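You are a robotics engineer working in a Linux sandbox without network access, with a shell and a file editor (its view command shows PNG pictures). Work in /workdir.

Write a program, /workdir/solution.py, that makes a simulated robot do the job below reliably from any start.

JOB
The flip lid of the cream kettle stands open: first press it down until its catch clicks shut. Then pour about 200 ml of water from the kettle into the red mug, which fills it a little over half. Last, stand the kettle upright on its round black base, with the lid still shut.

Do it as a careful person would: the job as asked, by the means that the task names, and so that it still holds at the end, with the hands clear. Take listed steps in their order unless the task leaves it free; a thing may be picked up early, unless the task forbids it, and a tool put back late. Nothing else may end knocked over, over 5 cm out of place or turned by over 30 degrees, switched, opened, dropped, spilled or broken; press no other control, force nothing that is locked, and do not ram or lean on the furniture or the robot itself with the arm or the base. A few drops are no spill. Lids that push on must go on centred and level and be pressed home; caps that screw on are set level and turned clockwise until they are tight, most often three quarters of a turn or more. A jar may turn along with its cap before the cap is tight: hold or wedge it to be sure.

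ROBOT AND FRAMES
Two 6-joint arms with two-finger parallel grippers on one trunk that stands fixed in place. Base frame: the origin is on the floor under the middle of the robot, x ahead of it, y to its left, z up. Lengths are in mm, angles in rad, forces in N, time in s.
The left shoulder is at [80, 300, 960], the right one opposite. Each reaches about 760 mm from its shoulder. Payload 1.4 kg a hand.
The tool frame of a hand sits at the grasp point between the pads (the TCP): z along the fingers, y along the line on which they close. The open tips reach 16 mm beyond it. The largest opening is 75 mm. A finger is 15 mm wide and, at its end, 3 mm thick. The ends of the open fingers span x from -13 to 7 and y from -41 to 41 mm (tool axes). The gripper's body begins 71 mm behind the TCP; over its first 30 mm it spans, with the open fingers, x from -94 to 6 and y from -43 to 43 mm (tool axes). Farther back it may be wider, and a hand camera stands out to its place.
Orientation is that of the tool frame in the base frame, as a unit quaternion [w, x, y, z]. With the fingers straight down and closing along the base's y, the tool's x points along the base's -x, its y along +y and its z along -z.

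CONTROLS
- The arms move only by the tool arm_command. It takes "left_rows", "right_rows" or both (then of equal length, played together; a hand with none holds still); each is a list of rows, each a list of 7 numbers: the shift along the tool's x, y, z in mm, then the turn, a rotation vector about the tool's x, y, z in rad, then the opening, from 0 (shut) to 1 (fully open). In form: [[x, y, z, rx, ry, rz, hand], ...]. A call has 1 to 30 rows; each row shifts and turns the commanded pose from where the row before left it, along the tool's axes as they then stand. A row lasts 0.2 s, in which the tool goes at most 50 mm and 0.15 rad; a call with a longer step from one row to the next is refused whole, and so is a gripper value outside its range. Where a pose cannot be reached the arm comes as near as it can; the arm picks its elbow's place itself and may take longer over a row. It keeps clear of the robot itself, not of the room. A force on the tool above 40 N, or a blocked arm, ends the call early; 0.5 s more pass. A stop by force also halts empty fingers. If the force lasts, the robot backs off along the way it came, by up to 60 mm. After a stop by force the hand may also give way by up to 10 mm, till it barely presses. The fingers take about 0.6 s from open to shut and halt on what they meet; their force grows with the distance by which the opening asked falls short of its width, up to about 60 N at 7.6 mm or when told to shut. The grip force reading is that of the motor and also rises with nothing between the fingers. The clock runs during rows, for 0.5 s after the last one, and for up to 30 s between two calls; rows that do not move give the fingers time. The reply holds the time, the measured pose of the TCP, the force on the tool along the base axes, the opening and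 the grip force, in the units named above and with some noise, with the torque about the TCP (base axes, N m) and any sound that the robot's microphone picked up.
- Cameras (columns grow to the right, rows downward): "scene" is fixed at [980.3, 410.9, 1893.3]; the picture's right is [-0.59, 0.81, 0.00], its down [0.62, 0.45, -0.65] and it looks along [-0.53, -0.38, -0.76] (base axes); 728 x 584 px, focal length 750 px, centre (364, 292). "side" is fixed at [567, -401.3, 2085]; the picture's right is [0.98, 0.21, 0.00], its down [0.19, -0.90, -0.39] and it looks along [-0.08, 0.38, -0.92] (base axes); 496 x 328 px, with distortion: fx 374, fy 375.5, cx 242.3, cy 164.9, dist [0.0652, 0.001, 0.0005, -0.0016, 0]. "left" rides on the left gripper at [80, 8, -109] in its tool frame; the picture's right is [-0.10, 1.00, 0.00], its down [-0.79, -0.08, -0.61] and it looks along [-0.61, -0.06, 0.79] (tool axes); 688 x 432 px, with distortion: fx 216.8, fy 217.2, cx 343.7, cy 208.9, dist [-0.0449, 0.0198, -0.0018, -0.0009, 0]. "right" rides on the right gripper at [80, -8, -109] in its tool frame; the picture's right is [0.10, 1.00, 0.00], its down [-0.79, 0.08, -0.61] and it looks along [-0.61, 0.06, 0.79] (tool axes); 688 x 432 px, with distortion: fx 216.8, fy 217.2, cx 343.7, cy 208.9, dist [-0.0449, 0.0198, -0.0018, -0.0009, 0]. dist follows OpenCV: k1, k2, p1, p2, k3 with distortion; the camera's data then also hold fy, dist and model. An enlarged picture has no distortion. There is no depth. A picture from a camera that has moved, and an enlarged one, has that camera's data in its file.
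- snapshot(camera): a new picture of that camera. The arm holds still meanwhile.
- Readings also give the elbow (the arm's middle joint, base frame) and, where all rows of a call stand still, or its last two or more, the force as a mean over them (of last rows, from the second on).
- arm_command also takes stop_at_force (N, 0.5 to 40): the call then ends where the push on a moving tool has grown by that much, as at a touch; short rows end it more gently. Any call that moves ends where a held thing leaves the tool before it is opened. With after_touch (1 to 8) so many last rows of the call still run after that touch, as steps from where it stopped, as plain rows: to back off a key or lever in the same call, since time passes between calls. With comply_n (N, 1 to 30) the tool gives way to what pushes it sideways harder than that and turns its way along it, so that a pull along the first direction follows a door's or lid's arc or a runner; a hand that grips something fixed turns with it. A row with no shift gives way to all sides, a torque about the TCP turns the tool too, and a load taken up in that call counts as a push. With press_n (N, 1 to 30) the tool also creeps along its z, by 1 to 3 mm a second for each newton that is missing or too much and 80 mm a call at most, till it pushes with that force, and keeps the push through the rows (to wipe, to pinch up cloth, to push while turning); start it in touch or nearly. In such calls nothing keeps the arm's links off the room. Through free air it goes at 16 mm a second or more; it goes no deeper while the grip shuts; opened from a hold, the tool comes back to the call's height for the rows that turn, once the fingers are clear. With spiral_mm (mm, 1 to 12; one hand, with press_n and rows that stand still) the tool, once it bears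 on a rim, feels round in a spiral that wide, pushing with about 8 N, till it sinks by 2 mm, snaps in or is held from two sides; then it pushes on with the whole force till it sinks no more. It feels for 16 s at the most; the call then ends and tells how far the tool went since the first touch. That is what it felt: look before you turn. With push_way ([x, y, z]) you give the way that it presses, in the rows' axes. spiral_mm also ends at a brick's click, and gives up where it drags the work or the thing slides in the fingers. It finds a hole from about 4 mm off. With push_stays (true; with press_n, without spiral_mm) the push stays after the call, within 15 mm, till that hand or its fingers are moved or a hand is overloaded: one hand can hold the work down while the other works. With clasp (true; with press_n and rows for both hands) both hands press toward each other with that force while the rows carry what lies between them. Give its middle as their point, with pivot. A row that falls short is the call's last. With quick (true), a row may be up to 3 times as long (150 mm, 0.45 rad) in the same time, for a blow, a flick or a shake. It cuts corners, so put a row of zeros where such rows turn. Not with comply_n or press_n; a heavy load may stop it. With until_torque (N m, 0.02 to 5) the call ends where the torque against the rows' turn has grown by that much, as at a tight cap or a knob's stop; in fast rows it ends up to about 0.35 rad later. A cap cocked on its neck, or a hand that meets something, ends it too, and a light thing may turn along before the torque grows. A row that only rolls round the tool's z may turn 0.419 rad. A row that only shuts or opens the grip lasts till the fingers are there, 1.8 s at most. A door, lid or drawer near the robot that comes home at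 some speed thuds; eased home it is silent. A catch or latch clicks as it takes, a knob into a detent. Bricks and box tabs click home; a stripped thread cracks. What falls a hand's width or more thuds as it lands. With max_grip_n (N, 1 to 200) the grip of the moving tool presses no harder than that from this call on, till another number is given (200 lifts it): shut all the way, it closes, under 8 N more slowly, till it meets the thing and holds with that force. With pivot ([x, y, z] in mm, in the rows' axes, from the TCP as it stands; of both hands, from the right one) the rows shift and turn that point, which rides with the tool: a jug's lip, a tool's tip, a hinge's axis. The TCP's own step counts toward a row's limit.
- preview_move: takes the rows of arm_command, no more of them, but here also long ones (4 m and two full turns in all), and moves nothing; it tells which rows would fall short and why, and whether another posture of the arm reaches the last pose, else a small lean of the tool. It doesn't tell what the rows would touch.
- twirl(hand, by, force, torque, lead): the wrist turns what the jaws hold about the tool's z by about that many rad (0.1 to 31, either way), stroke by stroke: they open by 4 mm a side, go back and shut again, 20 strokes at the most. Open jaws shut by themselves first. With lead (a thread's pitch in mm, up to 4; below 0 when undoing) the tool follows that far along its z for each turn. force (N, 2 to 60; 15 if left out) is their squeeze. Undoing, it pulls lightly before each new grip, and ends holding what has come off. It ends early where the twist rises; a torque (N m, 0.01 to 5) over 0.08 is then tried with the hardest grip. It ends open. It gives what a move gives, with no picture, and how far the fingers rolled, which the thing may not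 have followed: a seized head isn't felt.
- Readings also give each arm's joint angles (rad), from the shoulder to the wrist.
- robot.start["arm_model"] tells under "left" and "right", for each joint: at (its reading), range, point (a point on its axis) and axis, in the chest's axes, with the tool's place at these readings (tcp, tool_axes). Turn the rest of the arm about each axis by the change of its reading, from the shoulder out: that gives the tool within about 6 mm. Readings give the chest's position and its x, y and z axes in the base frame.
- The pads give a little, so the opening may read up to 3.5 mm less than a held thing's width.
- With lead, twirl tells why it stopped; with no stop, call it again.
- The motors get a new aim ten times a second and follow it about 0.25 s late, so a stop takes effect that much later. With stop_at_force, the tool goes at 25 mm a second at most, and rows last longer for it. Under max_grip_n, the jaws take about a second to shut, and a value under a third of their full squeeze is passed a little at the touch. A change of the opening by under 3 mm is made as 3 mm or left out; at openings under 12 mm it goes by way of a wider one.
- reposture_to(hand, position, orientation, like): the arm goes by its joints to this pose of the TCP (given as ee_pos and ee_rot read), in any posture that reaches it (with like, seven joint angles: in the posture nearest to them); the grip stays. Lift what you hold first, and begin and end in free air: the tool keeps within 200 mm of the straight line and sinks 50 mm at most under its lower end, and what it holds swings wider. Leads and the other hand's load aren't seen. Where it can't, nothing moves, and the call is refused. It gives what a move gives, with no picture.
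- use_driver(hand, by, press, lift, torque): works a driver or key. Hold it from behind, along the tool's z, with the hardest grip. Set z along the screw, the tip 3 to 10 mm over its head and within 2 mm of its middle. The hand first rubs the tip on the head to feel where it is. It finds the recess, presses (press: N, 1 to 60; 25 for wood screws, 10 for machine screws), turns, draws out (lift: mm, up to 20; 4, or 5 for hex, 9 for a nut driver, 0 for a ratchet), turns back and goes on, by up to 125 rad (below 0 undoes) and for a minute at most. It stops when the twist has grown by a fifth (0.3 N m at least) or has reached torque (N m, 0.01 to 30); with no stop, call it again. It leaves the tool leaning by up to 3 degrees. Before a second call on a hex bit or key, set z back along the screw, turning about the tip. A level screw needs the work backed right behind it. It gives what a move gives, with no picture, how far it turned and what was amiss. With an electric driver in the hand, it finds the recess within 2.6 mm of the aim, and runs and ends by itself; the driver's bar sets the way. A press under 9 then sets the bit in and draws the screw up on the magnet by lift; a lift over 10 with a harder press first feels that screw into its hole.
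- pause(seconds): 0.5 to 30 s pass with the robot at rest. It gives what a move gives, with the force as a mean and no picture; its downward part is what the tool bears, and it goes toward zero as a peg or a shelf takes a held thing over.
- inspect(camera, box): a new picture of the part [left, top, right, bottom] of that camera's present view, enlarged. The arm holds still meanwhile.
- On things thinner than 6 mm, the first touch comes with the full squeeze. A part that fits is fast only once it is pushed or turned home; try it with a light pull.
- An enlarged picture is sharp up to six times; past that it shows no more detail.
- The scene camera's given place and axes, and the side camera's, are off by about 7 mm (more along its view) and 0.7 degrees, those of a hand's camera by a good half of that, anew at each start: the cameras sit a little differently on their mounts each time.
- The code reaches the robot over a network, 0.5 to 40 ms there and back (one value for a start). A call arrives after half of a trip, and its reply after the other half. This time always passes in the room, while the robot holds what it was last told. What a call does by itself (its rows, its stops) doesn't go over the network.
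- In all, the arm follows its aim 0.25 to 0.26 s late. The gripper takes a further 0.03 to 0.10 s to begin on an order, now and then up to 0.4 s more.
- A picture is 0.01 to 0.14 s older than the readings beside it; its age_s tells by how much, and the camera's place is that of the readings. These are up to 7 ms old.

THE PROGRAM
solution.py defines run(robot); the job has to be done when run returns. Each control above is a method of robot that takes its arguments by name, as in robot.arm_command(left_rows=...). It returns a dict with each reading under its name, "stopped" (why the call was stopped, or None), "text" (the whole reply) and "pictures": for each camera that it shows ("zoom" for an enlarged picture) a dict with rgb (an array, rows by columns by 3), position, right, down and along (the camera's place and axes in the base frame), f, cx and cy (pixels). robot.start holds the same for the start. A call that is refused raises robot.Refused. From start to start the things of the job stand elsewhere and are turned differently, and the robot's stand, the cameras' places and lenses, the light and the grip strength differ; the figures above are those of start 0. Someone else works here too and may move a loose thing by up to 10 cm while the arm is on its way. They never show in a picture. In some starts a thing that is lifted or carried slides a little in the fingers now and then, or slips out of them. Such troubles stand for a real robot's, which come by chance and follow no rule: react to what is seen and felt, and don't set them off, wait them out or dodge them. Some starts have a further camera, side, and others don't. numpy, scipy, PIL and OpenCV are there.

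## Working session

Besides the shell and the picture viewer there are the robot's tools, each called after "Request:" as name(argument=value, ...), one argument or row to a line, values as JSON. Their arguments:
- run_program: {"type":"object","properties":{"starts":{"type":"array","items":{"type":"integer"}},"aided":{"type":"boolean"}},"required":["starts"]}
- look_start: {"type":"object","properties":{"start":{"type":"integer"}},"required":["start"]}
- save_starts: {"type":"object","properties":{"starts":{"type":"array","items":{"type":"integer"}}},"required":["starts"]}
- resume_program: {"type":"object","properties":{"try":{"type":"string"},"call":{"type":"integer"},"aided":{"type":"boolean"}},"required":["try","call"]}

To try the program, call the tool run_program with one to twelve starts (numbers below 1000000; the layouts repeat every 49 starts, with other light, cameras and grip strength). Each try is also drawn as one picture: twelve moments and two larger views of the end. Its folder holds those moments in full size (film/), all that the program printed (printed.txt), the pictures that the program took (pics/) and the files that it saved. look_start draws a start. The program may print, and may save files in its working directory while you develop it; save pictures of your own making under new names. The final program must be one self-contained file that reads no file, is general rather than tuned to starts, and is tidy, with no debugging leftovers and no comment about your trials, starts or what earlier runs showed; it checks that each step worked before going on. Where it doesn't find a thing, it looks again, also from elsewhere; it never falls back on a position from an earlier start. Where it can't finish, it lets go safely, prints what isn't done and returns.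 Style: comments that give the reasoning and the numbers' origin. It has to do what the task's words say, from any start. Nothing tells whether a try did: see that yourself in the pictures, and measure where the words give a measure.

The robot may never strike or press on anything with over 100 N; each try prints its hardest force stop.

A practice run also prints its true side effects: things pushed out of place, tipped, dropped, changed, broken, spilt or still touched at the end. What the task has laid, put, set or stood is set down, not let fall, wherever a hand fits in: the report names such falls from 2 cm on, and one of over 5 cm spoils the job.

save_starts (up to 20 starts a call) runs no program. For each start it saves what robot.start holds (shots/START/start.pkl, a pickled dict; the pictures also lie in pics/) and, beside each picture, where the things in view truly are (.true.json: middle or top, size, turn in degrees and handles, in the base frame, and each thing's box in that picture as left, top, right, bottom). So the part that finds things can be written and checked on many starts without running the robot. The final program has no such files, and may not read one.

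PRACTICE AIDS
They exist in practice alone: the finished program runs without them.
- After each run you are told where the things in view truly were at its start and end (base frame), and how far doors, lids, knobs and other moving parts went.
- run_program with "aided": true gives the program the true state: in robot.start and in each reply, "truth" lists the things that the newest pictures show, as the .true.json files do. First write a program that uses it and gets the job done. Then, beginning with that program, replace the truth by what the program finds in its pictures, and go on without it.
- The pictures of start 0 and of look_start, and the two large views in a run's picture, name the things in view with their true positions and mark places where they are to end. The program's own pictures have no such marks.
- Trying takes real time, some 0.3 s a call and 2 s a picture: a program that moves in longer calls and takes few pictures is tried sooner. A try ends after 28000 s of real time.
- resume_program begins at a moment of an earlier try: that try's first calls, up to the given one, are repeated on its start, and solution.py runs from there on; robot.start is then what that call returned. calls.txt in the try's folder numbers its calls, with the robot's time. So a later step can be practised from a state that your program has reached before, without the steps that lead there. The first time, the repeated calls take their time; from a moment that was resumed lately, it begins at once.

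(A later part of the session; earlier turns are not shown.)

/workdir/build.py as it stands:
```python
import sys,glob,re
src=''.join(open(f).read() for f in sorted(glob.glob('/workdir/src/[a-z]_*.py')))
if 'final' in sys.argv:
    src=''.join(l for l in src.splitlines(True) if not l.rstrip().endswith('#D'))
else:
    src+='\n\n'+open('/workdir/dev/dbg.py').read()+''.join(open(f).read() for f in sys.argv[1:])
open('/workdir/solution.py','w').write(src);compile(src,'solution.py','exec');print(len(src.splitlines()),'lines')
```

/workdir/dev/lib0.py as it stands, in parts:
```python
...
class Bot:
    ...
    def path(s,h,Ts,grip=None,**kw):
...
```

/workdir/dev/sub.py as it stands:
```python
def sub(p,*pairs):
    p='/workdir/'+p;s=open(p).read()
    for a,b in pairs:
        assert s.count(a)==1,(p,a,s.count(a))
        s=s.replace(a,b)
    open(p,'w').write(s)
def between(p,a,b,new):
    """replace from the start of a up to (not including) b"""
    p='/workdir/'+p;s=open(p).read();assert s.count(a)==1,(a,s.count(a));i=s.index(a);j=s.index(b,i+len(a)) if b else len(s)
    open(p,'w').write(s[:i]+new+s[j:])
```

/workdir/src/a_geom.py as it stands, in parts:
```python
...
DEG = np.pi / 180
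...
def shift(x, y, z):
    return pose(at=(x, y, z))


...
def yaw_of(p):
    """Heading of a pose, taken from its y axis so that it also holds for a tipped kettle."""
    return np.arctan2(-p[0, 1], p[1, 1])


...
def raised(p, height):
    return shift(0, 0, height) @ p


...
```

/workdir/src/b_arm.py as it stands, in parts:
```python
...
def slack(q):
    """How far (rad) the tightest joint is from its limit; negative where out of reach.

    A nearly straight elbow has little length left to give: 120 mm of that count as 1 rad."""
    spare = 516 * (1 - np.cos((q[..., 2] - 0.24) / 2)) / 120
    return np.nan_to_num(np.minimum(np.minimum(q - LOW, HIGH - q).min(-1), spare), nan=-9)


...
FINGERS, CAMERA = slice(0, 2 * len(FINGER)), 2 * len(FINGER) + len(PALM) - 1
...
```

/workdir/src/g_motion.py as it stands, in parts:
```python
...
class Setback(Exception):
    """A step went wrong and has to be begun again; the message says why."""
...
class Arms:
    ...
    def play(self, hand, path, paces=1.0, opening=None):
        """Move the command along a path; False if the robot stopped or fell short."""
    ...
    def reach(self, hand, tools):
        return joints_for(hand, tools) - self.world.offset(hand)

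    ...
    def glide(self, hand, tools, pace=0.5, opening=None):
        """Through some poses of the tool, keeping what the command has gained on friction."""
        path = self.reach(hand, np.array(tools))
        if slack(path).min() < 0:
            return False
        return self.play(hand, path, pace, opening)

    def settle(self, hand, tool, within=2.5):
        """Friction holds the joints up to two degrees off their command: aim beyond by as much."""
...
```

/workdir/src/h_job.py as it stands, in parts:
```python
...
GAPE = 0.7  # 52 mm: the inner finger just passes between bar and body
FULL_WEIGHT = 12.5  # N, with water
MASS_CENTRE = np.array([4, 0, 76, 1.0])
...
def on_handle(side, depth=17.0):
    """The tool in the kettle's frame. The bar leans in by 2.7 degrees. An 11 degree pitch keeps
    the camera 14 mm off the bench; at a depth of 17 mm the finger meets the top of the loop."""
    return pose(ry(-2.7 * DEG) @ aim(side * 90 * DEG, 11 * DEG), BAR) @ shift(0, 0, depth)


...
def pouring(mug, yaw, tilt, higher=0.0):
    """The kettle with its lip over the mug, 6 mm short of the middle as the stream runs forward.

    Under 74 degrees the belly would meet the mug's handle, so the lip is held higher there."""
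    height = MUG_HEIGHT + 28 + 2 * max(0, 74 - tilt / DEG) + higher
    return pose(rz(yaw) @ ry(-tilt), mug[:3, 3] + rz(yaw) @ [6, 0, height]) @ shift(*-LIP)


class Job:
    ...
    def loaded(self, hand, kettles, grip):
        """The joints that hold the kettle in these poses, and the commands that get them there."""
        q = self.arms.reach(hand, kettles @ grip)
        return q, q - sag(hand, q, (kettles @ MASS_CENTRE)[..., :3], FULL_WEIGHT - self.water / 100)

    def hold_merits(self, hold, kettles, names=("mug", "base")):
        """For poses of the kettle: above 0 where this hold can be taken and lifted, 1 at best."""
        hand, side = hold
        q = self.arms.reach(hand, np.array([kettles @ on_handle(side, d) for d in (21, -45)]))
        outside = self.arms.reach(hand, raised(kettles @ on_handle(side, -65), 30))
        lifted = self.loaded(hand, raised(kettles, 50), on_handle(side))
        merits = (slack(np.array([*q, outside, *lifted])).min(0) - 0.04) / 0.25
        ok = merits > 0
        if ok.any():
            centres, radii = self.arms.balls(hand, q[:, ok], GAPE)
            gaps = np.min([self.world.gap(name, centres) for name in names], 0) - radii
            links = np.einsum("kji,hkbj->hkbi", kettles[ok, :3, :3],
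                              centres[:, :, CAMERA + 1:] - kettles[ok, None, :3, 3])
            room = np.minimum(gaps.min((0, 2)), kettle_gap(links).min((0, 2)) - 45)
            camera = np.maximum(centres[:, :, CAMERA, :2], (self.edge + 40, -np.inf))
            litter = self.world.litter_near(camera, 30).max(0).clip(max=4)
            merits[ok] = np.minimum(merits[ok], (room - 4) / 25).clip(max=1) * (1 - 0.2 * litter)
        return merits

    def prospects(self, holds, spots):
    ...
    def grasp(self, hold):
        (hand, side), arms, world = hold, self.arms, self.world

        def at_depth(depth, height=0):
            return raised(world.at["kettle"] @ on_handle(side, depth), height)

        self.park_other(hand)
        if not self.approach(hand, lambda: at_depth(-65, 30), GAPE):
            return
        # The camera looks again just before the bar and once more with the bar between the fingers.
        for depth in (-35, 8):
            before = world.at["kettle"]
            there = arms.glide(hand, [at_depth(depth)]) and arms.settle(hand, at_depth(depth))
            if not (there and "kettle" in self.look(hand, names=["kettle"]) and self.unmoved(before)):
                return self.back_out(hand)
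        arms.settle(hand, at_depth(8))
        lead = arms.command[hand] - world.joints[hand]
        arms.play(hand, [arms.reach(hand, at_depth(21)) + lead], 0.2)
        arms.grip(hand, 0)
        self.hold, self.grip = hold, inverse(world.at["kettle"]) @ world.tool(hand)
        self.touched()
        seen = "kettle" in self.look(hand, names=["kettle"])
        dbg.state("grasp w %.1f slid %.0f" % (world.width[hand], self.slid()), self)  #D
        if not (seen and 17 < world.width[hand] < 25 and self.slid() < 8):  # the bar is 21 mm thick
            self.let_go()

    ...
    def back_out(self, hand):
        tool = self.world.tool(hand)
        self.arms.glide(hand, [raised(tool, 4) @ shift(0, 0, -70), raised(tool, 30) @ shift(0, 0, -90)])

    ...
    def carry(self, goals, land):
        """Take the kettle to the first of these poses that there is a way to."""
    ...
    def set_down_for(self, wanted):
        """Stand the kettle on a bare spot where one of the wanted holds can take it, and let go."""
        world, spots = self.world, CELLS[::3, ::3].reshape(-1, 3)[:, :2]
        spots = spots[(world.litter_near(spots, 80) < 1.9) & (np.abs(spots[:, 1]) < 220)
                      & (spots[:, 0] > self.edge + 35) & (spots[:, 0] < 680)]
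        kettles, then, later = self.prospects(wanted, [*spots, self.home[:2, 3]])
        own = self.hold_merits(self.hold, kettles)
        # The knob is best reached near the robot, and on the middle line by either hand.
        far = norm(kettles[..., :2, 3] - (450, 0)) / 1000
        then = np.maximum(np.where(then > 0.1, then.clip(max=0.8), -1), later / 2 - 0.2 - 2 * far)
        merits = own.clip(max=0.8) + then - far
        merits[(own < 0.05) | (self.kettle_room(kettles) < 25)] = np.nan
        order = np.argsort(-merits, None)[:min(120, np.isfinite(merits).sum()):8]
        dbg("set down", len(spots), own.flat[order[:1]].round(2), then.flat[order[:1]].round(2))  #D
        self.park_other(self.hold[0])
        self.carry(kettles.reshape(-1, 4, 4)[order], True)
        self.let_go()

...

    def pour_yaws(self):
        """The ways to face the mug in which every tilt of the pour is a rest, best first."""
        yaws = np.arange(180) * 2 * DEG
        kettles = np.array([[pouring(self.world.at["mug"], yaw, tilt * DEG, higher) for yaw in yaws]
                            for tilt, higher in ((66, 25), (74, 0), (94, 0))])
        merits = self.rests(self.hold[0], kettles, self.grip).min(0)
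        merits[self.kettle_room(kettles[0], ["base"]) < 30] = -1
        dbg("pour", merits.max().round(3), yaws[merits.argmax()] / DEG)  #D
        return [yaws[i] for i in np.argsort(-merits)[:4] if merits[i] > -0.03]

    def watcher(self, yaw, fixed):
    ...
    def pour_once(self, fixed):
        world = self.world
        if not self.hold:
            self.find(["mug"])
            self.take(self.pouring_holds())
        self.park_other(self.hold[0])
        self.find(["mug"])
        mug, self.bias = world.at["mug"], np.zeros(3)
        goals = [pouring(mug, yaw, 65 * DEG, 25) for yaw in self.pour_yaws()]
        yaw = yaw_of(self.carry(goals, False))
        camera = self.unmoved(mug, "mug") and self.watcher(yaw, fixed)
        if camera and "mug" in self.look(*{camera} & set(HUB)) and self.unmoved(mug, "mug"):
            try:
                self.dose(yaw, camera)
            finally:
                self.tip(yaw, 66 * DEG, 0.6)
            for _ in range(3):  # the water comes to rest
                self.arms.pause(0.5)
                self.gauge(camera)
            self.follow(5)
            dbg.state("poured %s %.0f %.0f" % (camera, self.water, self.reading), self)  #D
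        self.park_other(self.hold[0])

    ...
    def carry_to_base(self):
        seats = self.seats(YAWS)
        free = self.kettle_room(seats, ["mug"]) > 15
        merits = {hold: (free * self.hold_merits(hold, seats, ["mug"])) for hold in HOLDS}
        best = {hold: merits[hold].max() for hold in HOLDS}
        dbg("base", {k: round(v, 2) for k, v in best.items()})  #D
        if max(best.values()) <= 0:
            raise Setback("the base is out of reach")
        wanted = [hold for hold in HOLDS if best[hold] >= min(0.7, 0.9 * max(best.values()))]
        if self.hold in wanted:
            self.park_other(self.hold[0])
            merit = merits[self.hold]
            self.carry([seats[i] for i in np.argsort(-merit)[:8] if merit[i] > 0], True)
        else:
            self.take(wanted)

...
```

```bash
cd /workdir && python - <<'E'
import sys;sys.path.insert(0,'dev')
from sub import sub
sub('src/g_motion.py',('''"""Through some poses of the tool, keeping what the command has gained on friction."""''','''"""Through some poses of the tool that lie close together."""'''))
sub('src/h_job.py',
('''    def hold_merits(self, hold, kettles, names=("mug", "base")):
        """For poses of the kettle: above 0 where this hold can be taken and lifted, 1 at best."""
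        hand, side = hold
        q = self.arms.reach(hand, np.array([kettles @ on_handle(side, d) for d in (21, -45)]))
        outside = self.arms.reach(hand, raised(kettles @ on_handle(side, -65), 30))
        lifted = self.loaded(hand, raised(kettles, 50), on_handle(side))
        merits = (slack(np.array([*q, outside, *lifted])).min(0) - 0.04) / 0.25
''','''    def hold_merits(self, hold, kettles, names=("mug", "base"), grip=None):
        """For poses of the kettle: above 0 where this hold can be taken, lifted and left, 1 at
        best. A grip that has slid leaves the hand elsewhere than the one meant."""
        hand, grip = hold[0], on_handle(hold[1]) if grip is None else grip
        tools = [raised(kettles @ grip @ shift(0, 0, -back), up) for back, up in WAY_OUT]
        q = self.arms.reach(hand, np.array(tools))
        lifted = self.loaded(hand, raised(kettles, 50), grip)
        merits = (slack(np.array([*q, *lifted])).min(0) - 0.04) / 0.25
'''),
('camera = np.maximum(centres[:, :, CAMERA, :2]','camera = np.maximum(centres[:2, :, CAMERA, :2]'),
('''FULL_WEIGHT = 12.5''','''WAY_OUT = [(-4, 0), (62, 2), (82, 30)]  # mm back and up; the tips clear the bar after 44
FULL_WEIGHT = 12.5'''),
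('''        self.arms.glide(hand, [raised(tool, 4) @ shift(0, 0, -70), raised(tool, 30) @ shift(0, 0, -90)])''',
 '''        self.arms.glide(hand, [raised(tool, up) @ shift(0, 0, -back) for back, up in WAY_OUT[1:]])'''),
('''            there = arms.glide(hand, [at_depth(depth)]) and arms.settle(hand, at_depth(depth))
''','''            there = arms.glide(hand, [at_depth(depth)])
            lag = arms.command[hand] - world.joints[hand]  # friction's, on the way in
            there = there and arms.settle(hand, at_depth(depth))
'''),
('''        arms.settle(hand, at_depth(8))
        lead = arms.command[hand] - world.joints[hand]
        arms.play(hand, [arms.reach(hand, at_depth(21)) + lead], 0.2)
''','''        arms.play(hand, [arms.reach(hand, at_depth(21)) + lag], 0.2)
'''),
('own = self.hold_merits(self.hold, kettles)','own = self.hold_merits(self.hold, kettles, grip=self.grip)'),
('''            merit = merits[self.hold]
''','''            merit = free * self.hold_merits(self.hold, seats, ["mug"], self.grip)
'''),
('''    def pour_yaws(self):
        """The ways to face the mug in which every tilt of the pour is a rest, best first."""
        yaws = np.arange(180) * 2 * DEG
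''','''    def pour_merits(self, yaws):
        """For ways to face the mug: about 0 or more where every tilt of the pour is a rest."""
'''),
('''        return [yaws[i] for i in np.argsort(-merits)[:4] if merits[i] > -0.03]
''','''        return merits
'''),
('''        goals = [pouring(mug, yaw, 65 * DEG, 25) for yaw in self.pour_yaws()]
        yaw = yaw_of(self.carry(goals, False))
''','''        yaws = np.arange(180) * 2 * DEG
        merits = self.pour_merits(yaws)
        yaws = [yaws[i] for i in np.argsort(-merits)[:4] if merits[i] > -0.03]
        yaw = yaw_of(self.carry([pouring(mug, yaw, 65 * DEG, 25) for yaw in yaws], False))
        if self.pour_merits([yaw])[0] < -0.1:
            raise Setback("the kettle has turned in the fingers")
'''))
E
python build.py && cat dev/sim.py | head -70 && time OMP_NUM_THREADS=1 python dev/sim.py '[0,1,3,8,21,34,37]' 2>&1 | tail -12 | cut -c1-250
```

```text
1772 lines
exec(open('/workdir/dev/head.py').read())
from multiprocessing import Pool
import copy as cp;from copy import copy
OFF,MAP=pickle.load(open('/workdir/dev/map.pkl','rb'))
class Q:
    L=[]
    def __call__(s,*a): s.L.append(' '.join(map(str,a)))
    def state(s,tag,job,goal=None): s.L.append(tag+' '+kdesc(job.world.at['kettle'])[:32])
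    def __getattr__(s,n): return lambda *a,**k:None
dbg=Q()
class Refused(Exception): pass
def layout(s,v):
    T=start_truth(s);rng=np.random.default_rng(1000*v+s);dx,dy=OFF[s]
    if v==0: return T
    for _ in range(999):
        U={}
        for n,P in T.items():
            if v%2: U[n]=standing(*(P[:2,3]+rng.normal(0,20,2)),rng.uniform(-np.pi,np.pi))
            else: U[n]=P
        if v%2==0:
            n=rng.choice(['kettle','kettle','mug','base']);a=rng.uniform(0,7);U[n]=standing(*(T[n][:2,3]+rng.uniform(50,100)*np.array([np.cos(a),np.sin(a)])),yaw_of(T[n])+rng.normal(0,.2))
        k,m,b=(U[n][:2,3] for n in THINGS)
        H=kettle_shape(0)[0].mean(1)
        if mug_gap(apply(inverse(U['mug'])@U['kettle'],H)).min()<15 or norm(k-m)<(185 if v%2 else 150) or norm(k-b)<(220 if v%2 else 190): continue
        if can_gap(apply(inverse(U['base'])@U['kettle'],H),90,25).min()<10: continue
        if min(k[0]-80,m[0]-40,b[0]-90)<350+dx or m[0]>640+dx or max(k[0],b[0])>730+dx: continue
        return U
class SimJob(Job):
    def __init__(j,s,v,side):
        r=type('R',(),{})();r.start=start(s);r.Refused=Refused
        if not side: del r.start['pictures']['side']
        Job.__init__(j,r);w=j.world;a=j.arms;w.x[:]=0;j.n=dict(grasp=0,spin=0,carry=0,look=0);j.hit=j.hitat=99;j.rng=np.random.default_rng(v)
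        dx,dy=OFF[s];j.true=cv2.warpAffine(MAP,np.float32([[1,0,dx/10],[0,1,dy/10]]),MAP.shape[::-1],borderMode=cv2.BORDER_REPLICATE)
        for n,T in layout(s,v).items(): w.at[n]=T
        def play(hand,path,paces=1.0,opening=None):
            if opening is not None: a.opening[hand]=opening
            fine,rows=timed(hand,[a.command[hand],*path],paces)
            if np.isnan(fine).any(): raise RuntimeError('nan')
            if not j.hold:
                g=a.gaps(hand,fine,a.opening[hand],('mug','base'))[2].min()
                if g<j.hit: j.hit=g;j.hitat=len(dbg.L)
            a.command[hand]=w.joints[hand]=fine[-1];w.width[hand]=max(75*a.opening[hand],21)
            if j.sweeping and len(path)==1 and paces==0.3: a.clicked=True
            return True
        a.play=play;a.pause=lambda s:None;j.sweeping=False;j.ml=0;j.cache={}
        def stand(name,at,doubt=0): w.at[name]=standing(*at[:2,3],yaw_of(at),at[2,3] if at[2,3]>BENCH+10 else BENCH)
        w.stand=stand;w.see_fingers=lambda *a:None;w.see_bench=j.see_bench
    def see_bench(j,c,view):
        w=j.world
        if c in HUB: return
        key=(c,tuple(np.r_[w.at['kettle'][:2,3]/30,yaw_of(w.at['kettle'])].round()))
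        if j.cache.get(key,0)>1: return
        j.cache[key]=j.cache.get(key,0)+1
        view=w.first[c];index=np.flatnonzero(~np.isnan(view.sample(CELLS)[...,0])&(abs(CELLS[...,1])<420));cells=CELLS.reshape(-1,3)[index]
        apart=np.min([w.gap(n,cells) for n in w.at],0);shown=w.unhidden(view.eye,cells,None,15)&(apart>15)
        w.bare.flat[index]+=shown*j.true.flat[index];w.bare[w.gap('kettle',CELLS)<15]=9
    def snapshot(j,c): j.n['look']+=1
    def enlarged(j,*a): pass
    def study(j,camera,view,names,known=(),everywhere=False): return set(names)
    def check_lid(j): pass
    def sweep_lid(j,*a): j.sweeping=True;Job.sweep_lid(j,*a);j.sweeping=False
    def grasp(j,h): j.n['grasp']+=1;return Job.grasp(j,h)
    def spin(j,hand,heading,angle): j.n['spin']+=1;return Job.spin(j,hand,heading,angle-np.sign(angle)*j.rng.uniform(1,5)*DEG)
    def carry_plan(j,goal,land): j.goal=goal;return Job.carry_plan(j,goal,land)
    def carry(j,*a): j.n['carry']+=1;return Job.carry(j,*a)
    def hop(j,seat): j.goal=seat;Job.hop(j,seat)
    def tip(j,yaw,tilt,pace): Job.tip(j,yaw,tilt,pace);j.goal=pouring(j.world.at['mug'],yaw,tilt);j.ml=max(j.ml,min((tilt/DEG-74)*20,203))
    def dose(j,yaw,camera):
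        for t in (70,76,82,88): j.tip(yaw,t*DEG,.2)
    def gauge(j,c): j.water=j.ml;return j.ml
(15, 3, 0) left 0 {'grasp': 4, 'spin': 1, 'carry': 5, 'look': 61} [] hit 22
(12, 8, 0) left 3 {'grasp': 0, 'spin': 0, 'carry': 0, 'look': 4} ["can't get hold of the kettle's handle"] hit 99
(25, 21, 0) left 0 {'grasp': 2, 'spin': 5, 'carry': 3, 'look': 62} [] hit 62
(36, 21, 1) left 0 {'grasp': 2, 'spin': 2, 'carry': 3, 'look': 44} [] hit -0
(12, 34, 0) left 0 {'grasp': 2, 'spin': 5, 'carry': 3, 'look': 62} [] hit 27
(10, 37, 1) left 3 {'grasp': 0, 'spin': 0, 'carry': 0, 'look': 5} ["can't get hold of the kettle's handle"] hit 99
(37, 37, 0) left 2 {'grasp': 9, 'spin': 16, 'carry': 8, 'look': 210} ["can't get hold of the kettle's handle", 'there is no way to carry the kettle'] hit 33
273 failed 3 {'grasp': np.float64(1.7), 'spin': np.float64(1.35), 'carry': np.float64(2.68), 'look': np.float64(36.2)} t 3
real	6m32.351s
user	12m7.914s
sys	0m38.513s
```

```bash
cd /workdir && sed -n 70,110p dev/sim.py; for a in "12 8 0" "10 37 1" "37 37 0"; do OMP_NUM_THREADS=1 python dev/sim.py one $a 2>&1 | cut -c1-160 | head -40; done
```

```text
    def gauge(j,c): j.water=j.ml;return j.ml
    def follow(j,doubt,names=THINGS):
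        w=j.world;h=j.hold[0];w.at['kettle']=j.goal if j.aloft else nudged(j.goal,np.r_[j.rng.normal(0,2,2),0,0,0,j.rng.normal(0,1.5*DEG)]);q=j.arms.reach(h,w.at['kettle']@j.grip)
        if not np.isnan(q).any(): w.joints[h]=q
        j.seen=set(THINGS)
def sim(arg,show=False):
    s,v,side=arg;dbg.L.clear();t=time.time();j=SimJob(s,v,side);tr=[]
    steps=[j.find_things,j.shut_lid,j.pour,j.put_on_base]
    for _ in range(3):
        try:
            while steps: steps[0]();steps.pop(0)
            break
        except Setback as e: tr.append(str(e));dbg('SETBACK',e)
        except Exception as e:
            import traceback;tr.append('CRASH '+traceback.format_exc()[-300:]);break
        try: j.recover()
        except Setback as e: tr.append('clear: '+str(e))
    if show: print('\n'.join(dbg.L));print({n:(T[:2,3].round().tolist(),round(yaw_of(T)/DEG)) for n,T in layout(s,v).items()},j.hit,j.hitat)
    return arg,len(steps),j.n,tr,j.hit,time.time()-t
if __name__=='__main__':
    if sys.argv[1]=='one': print(sim(tuple(map(int,sys.argv[2:5])),True));sys.exit()
    args=eval(sys.argv[2]) if sys.argv[1]=='list' else [(s,v,(s+v)%2) for v in eval(sys.argv[1]) for s in range(39)]
    R=[]
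    with Pool(2) as p:
        for r in p.imap(sim,args):
            R.append(r)
            if r[1] or r[3] or r[2]['grasp']>3 or r[2]['spin']>4 or r[4]<0: print(r[0],'left',r[1],r[2],sorted(set(r[3])),'hit %.0f'%r[4],flush=True)
    print(len(R),'failed',sum(r[1]>0 for r in R),{k:round(np.mean([r[2][k] for r in R]),2) for k in R[0][2]},'t %.0f'%np.mean([r[5] for r in R]))
found [ 712. -117.  930.] yaw 2.9 tilt
take ('right', 1) now -36.16 False
SETBACK can't get hold of the kettle's handle
take ('right', 1) now -36.16 False
SETBACK can't get hold of the kettle's handle
take ('right', 1) now -36.16 False
SETBACK can't get hold of the kettle's handle
{'kettle': ([712.0, -117.0], 3), 'mug': ([583.0, -317.0], -157), 'base': ([487.0, 112.0], 26)} 99 99
((12, 8, 0), 3, {'grasp': 0, 'spin': 0, 'carry': 0, 'look': 4}, ["can't get hold of the kettle's handle", "can't get hold of the kettle's handle", "can't get ho
found [707. -20. 930.] yaw -160.6 tilt
take ('left', 1) now -0.02 False
SETBACK can't get hold of the kettle's handle
take ('left', 1) now -0.02 False
SETBACK can't get hold of the kettle's handle
take ('left', 1) now -0.02 False
SETBACK can't get hold of the kettle's handle
{'kettle': ([707.0, -20.0], -161), 'mug': ([526.0, -303.0], 68), 'base': ([493.0, 161.0], 98)} 99 99
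((10, 37, 1), 3, {'grasp': 0, 'spin': 0, 'carry': 0, 'look': 5}, ["can't get hold of the kettle's handle", "can't get hold of the kettle's handle", "can't get h
found [541. -21. 930.] yaw 90.5 tilt -
lid plan 131 left True [ 0.75 -0.63 -0.21] [ 0.48  0.73 -0.49]
approach ['base', 'kettle', 'mug'] [541. -21. 930.] yaw 90.5 tilt -
swept click=True [541. -21. 930.] yaw 90.5 tilt -
take ('right', 1) now -36.16 None
take ('right', -1) now 0.11 ('left', -70, 40)
approach ['base', 'kettle', 'mug'] [541. -21. 930.] yaw 90.5 tilt -
pinch w 21.0 [541. -21. 930.] yaw 90.5 tilt -
spun [541. -21. 930.] yaw 126.7 tilt 
take ('right', -1) now 0.80 False
approach ['base', 'kettle', 'mug'] [541. -21. 930.] yaw 126.7 tilt 
grasp w 21.0 slid -3 [541. -21. 930.] yaw 126.7 tilt 
set down 24 [0.77] [-0.44]
carried [509. -73. 930.] yaw 106.0 tilt 
let go [509. -73. 930.] yaw 106.0 tilt 
take ('right', 1) now -36.16 ('right', 80, -105)
approach ['base', 'kettle', 'mug'] [509. -73. 930.] yaw 106.0 tilt 
pinch w 21.0 [509. -73. 930.] yaw 106.0 tilt 
spun [509. -73. 930.] yaw 3.3 tilt -0
take ('right', 1) now -36.16 ('right', -5, -15)
approach ['base', 'kettle', 'mug'] [509. -73. 930.] yaw 3.3 tilt -0
pinch w 21.0 [509. -73. 930.] yaw 3.3 tilt -0
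spun [509. -73. 930.] yaw -8.9 tilt -
take ('right', 1) now -36.16 None
take ('right', 1) now -36.16 ('right', -20, 95)
approach ['base', 'kettle', 'mug'] [509. -73. 930.] yaw -8.9 tilt -
pinch w 21.0 [509. -73. 930.] yaw -8.9 tilt -
spun [509. -73. 930.] yaw 81.1 tilt -
take ('right', -1) now 0.99 False
go right spread 0.3 short 0 [[40.0, 124.0], [32.0, 45.0]]
approach ['base', 'kettle', 'mug'] [509. -73. 930.] yaw 81.1 tilt -
grasp w 21.0 slid -3 [509. -73. 930.] yaw 81.1 tilt -
set down 35 [0.84] [-0.44]
carried [507. -69. 930.] yaw 102.2 tilt 
let go [507. -69. 930.] yaw 102.2 tilt 
take ('right', 1) now -36.16 ('right', 85, -115)
go right spread 0.3 short 0 [[30.0, 44.0], [39.0, 98.0]]
approach ['base', 'kettle', 'mug'] [507. -69. 930.] yaw 102.2 tilt 
pinch w 21.0 [507. -69. 930.] yaw 102.2 tilt 
spun [507. -69. 930.] yaw -8.4 tilt -
```

Request:
run_program(
  starts=[50,52,62,63,64,65,66,67,68,69],
)

```text
start 50: the program ran to its end; ended at 197 s after 232 calls; force stops 0; side effects: none; picture: runs/037_start50/film.png
truly, at the start (base frame, mm): kettle lid middle [506.0, -98.0, 1186.0], turned to 81.8 degrees (shut 0.0, open 82.0); kettle middle [527.0, -103.0, 1028.0], turned 164.0 degrees; mug middle [600.0, -304.0, 977.0], turned 138.0 degrees; kettle base middle [549.0, 141.0, 941.0], turned -131.0 degrees; battery pack middle [542.0, 544.0, 966.0], turned 138.0 degrees; cordless drill pack right latch middle [575.0, 521.0, 1000.0], turned to -0.0 degrees (shut 0.0, open 8.0); kettle switch middle [531.0, -4.0, 952.0], turned to 0.0 degrees (shut 0.0, open 14.0); assembly bench third drawer middle [556.0, 150.0, 762.0], slid to 0.0 (shut 0.0, open 379.0); assembly bench fourth drawer middle [556.0, -450.0, 762.0], slid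 to 0.0 (shut 0.0, open 379.0); bench sponge middle [650.0, -500.0, 945.0]
truly, at the end (base frame, mm): kettle lid middle [550.0, 138.0, 1145.0], turned to -0.0 degrees (shut 0.0, open 82.0); kettle middle [550.0, 110.0, 1044.0], turned -89.0 degrees; mug middle [600.0, -304.0, 977.0], turned 138.0 degrees; kettle base middle [549.0, 141.0, 941.0], turned -131.0 degrees; kettle switch middle [454.0, 84.0, 968.0], turned to 0.0 degrees (shut 0.0, open 14.0)
truly, parts that move: kettle lid turns from 0 (shut) to 82 (open) degrees: 81.8 at the start, -0 to 81.8 on the way, -0 at the end; cordless drill pack right latch turns from 0 (shut) to 8 (open) degrees: -0 at the start, -0 to -0 on the way, -0 at the end; kettle switch turns from 0 (shut) to 14 (open) degrees: 0 at the start, 0 to 0 on the way, 0 at the end; assembly bench third drawer slides from 0 (shut) to 379 (open) mm: 0 at the start, 0 to 0 on the way, 0 at the end; assembly bench fourth drawer slides from 0 (shut) to 379 (open) mm: 0 at the start, 0 to 0 on the way, 0 at the end; drilling jig clamp turns from 0 (shut) to 90 (open) degrees: -0 at the start, -0 to -0 on the way, -0 at the end; drilling jig wing screw turns from 0 (shut) to 1440 (open) degrees: 0 at the start, 0 to 0 on the way, 0 at the end; fuse tester test button slides from 0 (shut) to 5 (open) mm: -0 at the start, -0 to -0 on the way, -0 at the end
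Done: the mug holds about 204 ml.

start 52: the program ran to its end; ended at 220 s after 260 calls; force stops 0; side effects: none; picture: runs/037_start52/film.png
truly, at the start (base frame, mm): kettle lid middle [655.0, -59.0, 1186.0], turned to 81.8 degrees (shut 0.0, open 82.0); kettle middle [633.0, -61.0, 1028.0], turned 5.0 degrees; mug middle [426.0, -212.0, 977.0], turned -83.0 degrees; kettle base middle [585.0, 187.0, 942.0], turned 48.0 degrees; battery pack middle [542.0, 594.0, 966.0], turned 138.0 degrees; assembly bench third drawer middle [556.0, 200.0, 762.0], slid to 0.0 (shut 0.0, open 379.0); cordless drill pack right latch middle [575.0, 571.0, 1000.0], turned to -0.0 degrees (shut 0.0, open 8.0); bench sponge middle [650.0, -450.0, 945.0]; assembly bench fourth drawer middle [556.0, -400.0, 762.0], slid to 0.0 (shut 0.0, open 379.0)
truly, at the end (base frame, mm): kettle lid middle [584.0, 180.0, 1146.0], turned to -0.0 degrees (shut 0.0, open 82.0); kettle middle [570.0, 157.0, 1044.0], turned -120.0 degrees; mug middle [426.0, -212.0, 977.0], turned -83.0 degrees; kettle base middle [585.0, 187.0, 942.0], turned 48.0 degrees; kettle switch middle [476.0, 186.0, 968.0], turned to 0.0 degrees (shut 0.0, open 14.0)
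truly, parts that move: kettle lid turns from 0 (shut) to 82 (open) degrees: 81.8 at the start, -0 to 81.8 on the way, -0 at the end; assembly bench third drawer slides from 0 (shut) to 379 (open) mm: 0 at the start, 0 to 0 on the way, 0 at the end; cordless drill pack right latch turns from 0 (shut) to 8 (open) degrees: -0 at the start, -0 to -0 on the way, -0 at the end; assembly bench fourth drawer slides from 0 (shut) to 379 (open) mm: 0 at the start, 0 to 0 on the way, 0 at the end; kettle switch turns from 0 (shut) to 14 (open) degrees: 0 at the start, 0 to 0 on the way, 0 at the end; drilling jig clamp turns from 0 (shut) to 90 (open) degrees: -0 at the start, -0 to -0 on the way, -0 at the end; drilling jig wing screw turns from 0 (shut) to 1440 (open) degrees: 0 at the start, 0 to 0 on the way, 0 at the end; fuse tester test button slides from 0 (shut) to 5 (open) mm: -0 at the start, -0 to -0 on the way, -0 at the end
Done: the mug holds about 200 ml.

start 62: the program ran to its end; ended at 243 s after 270 calls; force stops 0; side effects: none; picture: runs/037_start62/film.png
truly, at the start (base frame, mm): kettle lid middle [463.0, -3.0, 1186.0], turned to 81.8 degrees (shut 0.0, open 82.0); kettle middle [471.0, -24.0, 1028.0], turned 111.0 degrees; mug middle [561.0, -258.0, 977.0], turned -78.0 degrees; kettle base middle [529.0, 272.0, 941.0], turned 43.0 degrees; assembly bench third drawer middle [556.0, 250.0, 762.0], slid to 0.0 (shut 0.0, open 379.0); kettle switch middle [553.0, 33.0, 952.0], turned to 0.0 degrees (shut 0.0, open 14.0); cordless drill pack right latch middle [575.0, 621.0, 1000.0], turned to -0.0 degrees (shut 0.0, open 8.0); battery pack middle [542.0, 644.0, 966.0], turned 138.0 degrees; bench sponge middle [650.0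, -400.0, 945.0]; assembly bench fourth drawer middle [556.0, -350.0, 762.0], slid to 0.0 (shut 0.0, open 379.0)
truly, at the end (base frame, mm): kettle lid middle [534.0, 270.0, 1145.0], turned to -0.0 degrees (shut 0.0, open 82.0); kettle middle [551.0, 248.0, 1044.0], turned -50.0 degrees; mug middle [561.0, -258.0, 977.0], turned -78.0 degrees; kettle base middle [529.0, 272.0, 941.0], turned 43.0 degrees; kettle switch middle [492.0, 168.0, 968.0], turned to 0.0 degrees (shut 0.0, open 14.0)
truly, parts that move: kettle lid turns from 0 (shut) to 82 (open) degrees: 81.8 at the start, -0 to 81.8 on the way, -0 at the end; assembly bench third drawer slides from 0 (shut) to 379 (open) mm: 0 at the start, 0 to 0 on the way, 0 at the end; kettle switch turns from 0 (shut) to 14 (open) degrees: 0 at the start, 0 to 0 on the way, 0 at the end; cordless drill pack right latch turns from 0 (shut) to 8 (open) degrees: -0 at the start, -0 to -0 on the way, -0 at the end; assembly bench fourth drawer slides from 0 (shut) to 379 (open) mm: 0 at the start, 0 to 0 on the way, 0 at the end; fuse tester test button slides from 0 (shut) to 5 (open) mm: -0 at the start, -0 to -0 on the way, -0 at the end; flange jig front bolt turns from 0 (shut) to 720 (open) degrees: 0 at the start, 0 to 0 on the way, 0 at the end; drilling jig clamp turns from 0 (shut) to 90 (open) degrees: -0 at the start, -0 to -0 on the way, -0 at the end
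Done: the mug holds about 201 ml.

start 63: the program ran to its end; ended at 210 s after 228 calls; force stops 0; side effects: none; picture: runs/037_start63/film.png
truly, at the start (base frame, mm): kettle lid middle [587.0, 38.0, 1186.0], turned to 81.8 degrees (shut 0.0, open 82.0); kettle middle [609.0, 41.0, 1028.0], turned -172.0 degrees; mug middle [571.0, -242.0, 977.0], turned -6.0 degrees; kettle base middle [665.0, 300.0, 941.0], turned -66.0 degrees; kettle switch middle [572.0, 133.0, 952.0], turned to 0.0 degrees (shut 0.0, open 14.0); brass nipple middle [600.0, 428.0, 758.0], turned -90.0 degrees; assembly bench third drawer middle [656.0, 300.0, 762.0], slid to 0.0 (shut 0.0, open 379.0); assembly bench fourth drawer middle [656.0, -300.0, 762.0], slid to 0.0 (shut 0.0, open 379.0)
truly, at the end (base frame, mm): kettle lid middle [665.0, 296.0, 1145.0], turned to -0.0 degrees (shut 0.0, open 82.0); kettle middle [667.0, 268.0, 1044.0], turned -85.0 degrees; mug middle [571.0, -242.0, 977.0], turned -6.0 degrees; kettle base middle [665.0, 300.0, 941.0], turned -65.0 degrees; kettle switch middle [573.0, 235.0, 968.0], turned to 0.0 degrees (shut 0.0, open 14.0)
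truly, parts that move: kettle lid turns from 0 (shut) to 82 (open) degrees: 81.8 at the start, -0 to 81.8 on the way, -0 at the end; kettle switch turns from 0 (shut) to 14 (open) degrees: 0 at the start, 0 to 0 on the way, 0 at the end; assembly bench third drawer slides from 0 (shut) to 379 (open) mm: 0 at the start, 0 to 0 on the way, 0 at the end; assembly bench fourth drawer slides from 0 (shut) to 379 (open) mm: 0 at the start, 0 to 0 on the way, 0 at the end; drilling jig clamp turns from 0 (shut) to 90 (open) degrees: -0 at the start, -0 to -0 on the way, -0 at the end; fuse tester test button slides from 0 (shut) to 5 (open) mm: -0 at the start, -0 to -0 on the way, -0 at the end
Done: the mug holds about 199 ml.

start 64: the program ran to its end; ended at 208 s after 243 calls; force stops 0; side effects: none; picture: runs/037_start64/film.png
truly, at the start (base frame, mm): kettle lid middle [567.0, 23.0, 1186.0], turned to 81.8 degrees (shut 0.0, open 82.0); kettle middle [586.0, 32.0, 1028.0], turned -156.0 degrees; mug middle [577.0, -163.0, 977.0], turned 154.0 degrees; kettle base middle [643.0, 278.0, 941.0], turned 10.0 degrees; kettle switch middle [525.0, 111.0, 952.0], turned to 0.0 degrees (shut 0.0, open 14.0); brass elbow middle [613.0, 358.0, 746.0], turned -90.0 degrees; brass nipple middle [600.0, 428.0, 758.0], turned -90.0 degrees; assembly bench fourth drawer middle [656.0, -300.0, 762.0], slid to 0.0 (shut 0.0, open 379.0); assembly bench third drawer middle [656.0, 300.0, 762.0], slid to 0.0 (shut 0.0, open 379.0)
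truly, at the end (base frame, mm): kettle lid middle [646.0, 275.0, 1145.0], turned to -0.0 degrees (shut 0.0, open 82.0); kettle middle [645.0, 247.0, 1044.0], turned -90.0 degrees; mug middle [577.0, -163.0, 977.0], turned 154.0 degrees; kettle base middle [643.0, 278.0, 941.0], turned 10.0 degrees; kettle switch middle [549.0, 223.0, 968.0], turned to 0.0 degrees (shut 0.0, open 14.0)
truly, parts that move: kettle lid turns from 0 (shut) to 82 (open) degrees: 81.8 at the start, -0 to 81.8 on the way, -0 at the end; kettle switch turns from 0 (shut) to 14 (open) degrees: 0 at the start, 0 to 0 on the way, 0 at the end; assembly bench fourth drawer slides from 0 (shut) to 379 (open) mm: 0 at the start, 0 to 0 on the way, 0 at the end; assembly bench third drawer slides from 0 (shut) to 379 (open) mm: 0 at the start, 0 to 0 on the way, 0 at the end; drilling jig clamp turns from 0 (shut) to 90 (open) degrees: -0 at the start, -0 to -0 on the way, -0 at the end; fuse tester test button slides from 0 (shut) to 5 (open) mm: -0 at the start, -0 to -0 on the way, -0 at the end; impact driver spindle turns from 0 (shut) to 360 (open) degrees: -0 at the start, -0 to -0 on the way, -0 at the end
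Done: the mug holds about 203 ml.

start 65: the program ran to its end; ended at 322 s after 340 calls; force stops 0; side effects: none; picture: runs/037_start65/film.png
truly, at the start (base frame, mm): kettle lid middle [543.0, 2.0, 1186.0], turned to 81.8 degrees (shut 0.0, open 82.0); kettle middle [546.0, -20.0, 1028.0], turned 97.0 degrees; mug middle [422.0, -266.0, 977.0], turned -48.0 degrees; kettle base middle [509.0, 269.0, 941.0], turned -61.0 degrees; assembly bench third drawer middle [556.0, 250.0, 762.0], slid to 0.0 (shut 0.0, open 379.0); cordless drill pack right latch middle [575.0, 621.0, 1000.0], turned to -0.0 degrees (shut 0.0, open 8.0); battery pack middle [542.0, 644.0, 966.0], turned 138.0 degrees; bench sponge middle [650.0, -400.0, 945.0]; assembly bench fourth drawer middle [556.0, -350.0, 762.0], slid to 0.0 (shut 0.0, open 379.0); kettle switch middle [640.0, 15.0, 952.0], turned to 0.0 degrees (shut 0.0, open 14.0)
truly, at the end (base frame, mm): kettle lid middle [513.0, 271.0, 1145.0], turned to -0.0 degrees (shut 0.0, open 82.0); kettle middle [528.0, 248.0, 1044.0], turned -55.0 degrees; mug middle [422.0, -266.0, 977.0], turned -48.0 degrees; kettle base middle [509.0, 269.0, 941.0], turned -61.0 degrees; kettle switch middle [462.0, 173.0, 968.0], turned to 0.0 degrees (shut 0.0, open 14.0)
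truly, parts that move: kettle lid turns from 0 (shut) to 82 (open) degrees: 81.8 at the start, -0 to 81.8 on the way, -0 at the end; assembly bench third drawer slides from 0 (shut) to 379 (open) mm: 0 at the start, 0 to 0 on the way, 0 at the end; cordless drill pack right latch turns from 0 (shut) to 8 (open) degrees: -0 at the start, -0 to -0 on the way, -0 at the end; assembly bench fourth drawer slides from 0 (shut) to 379 (open) mm: 0 at the start, 0 to 0 on the way, 0 at the end; kettle switch turns from 0 (shut) to 14 (open) degrees: 0 at the start, 0 to 0 on the way, 0 at the end; drilling jig clamp turns from 0 (shut) to 90 (open) degrees: -0 at the start, -0 to -0 on the way, -0 at the end; fuse tester test button slides from 0 (shut) to 5 (open) mm: -0 at the start, -0 to -0 on the way, -0 at the end; drilling jig wing screw turns from 0 (shut) to 1440 (open) degrees: 0 at the start, 0 to 0 on the way, 0 at the end
Trouble with pouring: the kettle has turned in the fingers
Done: the mug holds about 200 ml.

start 66: the program ran to its end; ended at 196 s after 229 calls; force stops 0; side effects: none; picture: runs/037_start66/film.png
truly, at the start (base frame, mm): kettle lid middle [472.0, -54.0, 1186.0], turned to 81.8 degrees (shut 0.0, open 82.0); kettle middle [467.0, -33.0, 1028.0], turned -78.0 degrees; mug middle [524.0, -279.0, 977.0], turned 144.0 degrees; kettle base middle [533.0, 265.0, 941.0], turned 77.0 degrees; assembly bench third drawer middle [556.0, 300.0, 762.0], slid to 0.0 (shut 0.0, open 379.0); kettle switch middle [378.0, -76.0, 952.0], turned to 0.0 degrees (shut 0.0, open 14.0); bench sponge middle [650.0, -350.0, 945.0]; assembly bench fourth drawer middle [556.0, -300.0, 762.0], slid to 0.0 (shut 0.0, open 379.0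)
truly, at the end (base frame, mm): kettle lid middle [539.0, 260.0, 1145.0], turned to -0.0 degrees (shut 0.0, open 82.0); kettle middle [550.0, 234.0, 1044.0], turned -65.0 degrees; mug middle [524.0, -279.0, 977.0], turned 144.0 degrees; kettle base middle [533.0, 265.0, 941.0], turned 77.0 degrees; kettle switch middle [473.0, 172.0, 968.0], turned to 0.0 degrees (shut 0.0, open 14.0)
truly, parts that move: kettle lid turns from 0 (shut) to 82 (open) degrees: 81.8 at the start, -0 to 81.8 on the way, -0 at the end; assembly bench third drawer slides from 0 (shut) to 379 (open) mm: 0 at the start, 0 to 0 on the way, 0 at the end; kettle switch turns from 0 (shut) to 14 (open) degrees: 0 at the start, 0 to 0 on the way, 0 at the end; assembly bench fourth drawer slides from 0 (shut) to 379 (open) mm: 0 at the start, 0 to 0 on the way, 0 at the end; fuse tester test button slides from 0 (shut) to 5 (open) mm: -0 at the start, -0 to -0 on the way, -0 at the end; drilling jig clamp turns from 0 (shut) to 90 (open) degrees: -0 at the start, -0 to -0 on the way, -0 at the end; flange jig front bolt turns from 0 (shut) to 720 (open) degrees: 0 at the start, 0 to 0 on the way, 0 at the end; impact driver spindle turns from 0 (shut) to 360 (open) degrees: -0 at the start, -0 to -0 on the way, -0 at the end
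Done: the mug holds about 201 ml.

start 67: the program ran to its end; ended at 218 s after 235 calls; force stops 0; side effects: none; picture: runs/037_start67/film.png
truly, at the start (base frame, mm): kettle lid middle [464.0, -69.0, 1186.0], turned to 81.8 degrees (shut 0.0, open 82.0); kettle middle [486.0, -68.0, 1028.0], turned -177.0 degrees; mug middle [416.0, -252.0, 977.0], turned -89.0 degrees; kettle base middle [539.0, 217.0, 941.0], turned 135.0 degrees; kettle switch middle [457.0, 28.0, 952.0], turned to 0.0 degrees (shut 0.0, open 14.0); battery pack middle [542.0, 594.0, 966.0], turned 138.0 degrees; cordless drill pack right latch middle [575.0, 571.0, 1000.0], turned to -0.0 degrees (shut 0.0, open 8.0); assembly bench third drawer middle [556.0, 200.0, 762.0], slid to 0.0 (shut 0.0, open 379.0); bench sponge middle [650.0, -450.0, 945.0]; assembly bench fourth drawer middle [556.0, -400.0, 762.0], slid to 0.0 (shut 0.0, open 379.0)
truly, at the end (base frame, mm): kettle lid middle [542.0, 215.0, 1145.0], turned to -0.0 degrees (shut 0.0, open 82.0); kettle middle [547.0, 187.0, 1044.0], turned -79.0 degrees; mug middle [416.0, -252.0, 977.0], turned -89.0 degrees; kettle base middle [541.0, 220.0, 941.0], turned 135.0 degrees; kettle switch middle [457.0, 145.0, 968.0], turned to 0.0 degrees (shut 0.0, open 14.0)
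truly, parts that move: kettle lid turns from 0 (shut) to 82 (open) degrees: 81.8 at the start, -0 to 81.8 on the way, -0 at the end; kettle switch turns from 0 (shut) to 14 (open) degrees: 0 at the start, 0 to 0 on the way, 0 at the end; cordless drill pack right latch turns from 0 (shut) to 8 (open) degrees: -0 at the start, -0 to -0 on the way, -0 at the end; assembly bench third drawer slides from 0 (shut) to 379 (open) mm: 0 at the start, 0 to 0 on the way, 0 at the end; assembly bench fourth drawer slides from 0 (shut) to 379 (open) mm: 0 at the start, 0 to 0 on the way, 0 at the end; drilling jig clamp turns from 0 (shut) to 90 (open) degrees: -0 at the start, -0 to -0 on the way, -0 at the end; drilling jig wing screw turns from 0 (shut) to 1440 (open) degrees: 0 at the start, 0 to 0 on the way, 0 at the end; drilling jig clamp foot slides from 0 (shut) to 5 (open) mm: 0 at the start, 0 to 0 on the way, 0 at the end
Done: the mug holds about 203 ml.

start 68: the program ran to its end; ended at 205 s after 243 calls; force stops 0; side effects: none; picture: runs/037_start68/film.png
truly, at the start (base frame, mm): kettle lid middle [509.0, -18.0, 1186.0], turned to 81.8 degrees (shut 0.0, open 82.0); kettle middle [531.0, -17.0, 1028.0], turned -178.0 degrees; mug middle [456.0, -195.0, 977.0], turned 15.0 degrees; kettle base middle [417.0, 212.0, 941.0], turned 123.0 degrees; kettle switch middle [504.0, 79.0, 952.0], turned to 0.0 degrees (shut 0.0, open 14.0); assembly bench third drawer middle [506.0, 250.0, 762.0], slid to 0.0 (shut 0.0, open 379.0); bench sponge middle [600.0, -400.0, 945.0]; cordless drill pack right latch middle [525.0, 621.0, 1000.0], turned to -0.0 degrees (shut 0.0, open 8.0); assembly bench fourth drawer middle [506.0, -350.0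, 762.0], slid to 0.0 (shut 0.0, open 379.0); battery pack middle [492.0, 644.0, 966.0], turned 138.0 degrees; cartridge fuse middle [660.0, -360.0, 941.0], turned -106.0 degrees; link wire middle [649.0, -594.0, 933.0], turned 2.0 degrees
truly, at the end (base frame, mm): kettle lid middle [416.0, 209.0, 1145.0], turned to -0.0 degrees (shut 0.0, open 82.0); kettle middle [434.0, 188.0, 1044.0], turned -48.0 degrees; mug middle [456.0, -195.0, 977.0], turned 15.0 degrees; kettle base middle [417.0, 212.0, 941.0], turned 122.0 degrees; kettle switch middle [379.0, 105.0, 968.0], turned to 0.0 degrees (shut 0.0, open 14.0)
truly, parts that move: kettle lid turns from 0 (shut) to 82 (open) degrees: 81.8 at the start, -0 to 81.8 on the way, -0 at the end; kettle switch turns from 0 (shut) to 14 (open) degrees: 0 at the start, 0 to 0 on the way, 0 at the end; assembly bench third drawer slides from 0 (shut) to 379 (open) mm: 0 at the start, 0 to 0 on the way, 0 at the end; cordless drill pack right latch turns from 0 (shut) to 8 (open) degrees: -0 at the start, -0 to -0 on the way, -0 at the end; assembly bench fourth drawer slides from 0 (shut) to 379 (open) mm: 0 at the start, 0 to 0 on the way, 0 at the end; drilling jig clamp turns from 0 (shut) to 90 (open) degrees: -0 at the start, -0 to -0 on the way, -0 at the end; drilling jig wing screw turns from 0 (shut) to 1440 (open) degrees: 0 at the start, 0 to 0 on the way, 0 at the end; fuse tester test button slides from 0 (shut) to 5 (open) mm: -0 at the start, -0 to -0 on the way, -0 at the end
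Done: the mug holds about 204 ml.

start 69: the program ran to its end; ended at 230 s after 256 calls; force stops 0; side effects: none; picture: runs/037_start69/film.png
truly, at the start (base frame, mm): kettle lid middle [453.0, -75.0, 1186.0], turned to 81.8 degrees (shut 0.0, open 82.0); kettle middle [452.0, -53.0, 1028.0], turned -88.0 degrees; mug middle [463.0, -271.0, 977.0], turned -77.0 degrees; kettle base middle [427.0, 256.0, 941.0], turned -107.0 degrees; assembly bench third drawer middle [506.0, 250.0, 762.0], slid to 0.0 (shut 0.0, open 379.0); bench sponge middle [600.0, -400.0, 945.0]; cordless drill pack right latch middle [525.0, 621.0, 1000.0], turned to -0.0 degrees (shut 0.0, open 8.0); kettle switch middle [356.0, -80.0, 952.0], turned to 0.0 degrees (shut 0.0, open 14.0); assembly bench fourth drawer middle [506.0, -350.0, 762.0], slid to 0.0 (shut 0.0, open 379.0); battery pack middle [492.0, 644.0, 966.0], turned 138.0 degrees; cartridge fuse middle [660.0, -360.0, 941.0], turned -106.0 degrees; link wire middle [649.0, -594.0, 933.0], turned 2.0 degrees
truly, at the end (base frame, mm): kettle lid middle [422.0, 250.0, 1145.0], turned to -0.0 degrees (shut 0.0, open 82.0); kettle middle [428.0, 222.0, 1044.0], turned -77.0 degrees; mug middle [463.0, -271.0, 977.0], turned -77.0 degrees; kettle base middle [426.0, 255.0, 941.0], turned -107.0 degrees; kettle switch middle [339.0, 178.0, 968.0], turned to 0.0 degrees (shut 0.0, open 14.0)
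truly, parts that move: kettle lid turns from 0 (shut) to 82 (open) degrees: 81.8 at the start, -0 to 81.8 on the way, -0 at the end; assembly bench third drawer slides from 0 (shut) to 379 (open) mm: 0 at the start, 0 to 0 on the way, 0 at the end; cordless drill pack right latch turns from 0 (shut) to 8 (open) degrees: -0 at the start, -0 to -0 on the way, -0 at the end; kettle switch turns from 0 (shut) to 14 (open) degrees: 0 at the start, 0 to 0 on the way, 0 at the end; assembly bench fourth drawer slides from 0 (shut) to 379 (open) mm: 0 at the start, 0 to 0 on the way, 0 at the end; fuse tester test button slides from 0 (shut) to 5 (open) mm: -0 at the start, -0 to -0 on the way, -0 at the end; drilling jig clamp turns from 0 (shut) to 90 (open) degrees: -0 at the start, -0 to -0 on the way, -0 at the end; impact driver spindle turns from 0 (shut) to 360 (open) degrees: -0 at the start, -0 to -0 on the way, -0 at the end
Trouble with standing the kettle on its base: the kettle doesn't stand in the dish of its base
Done: the mug holds about 202 ml.
```

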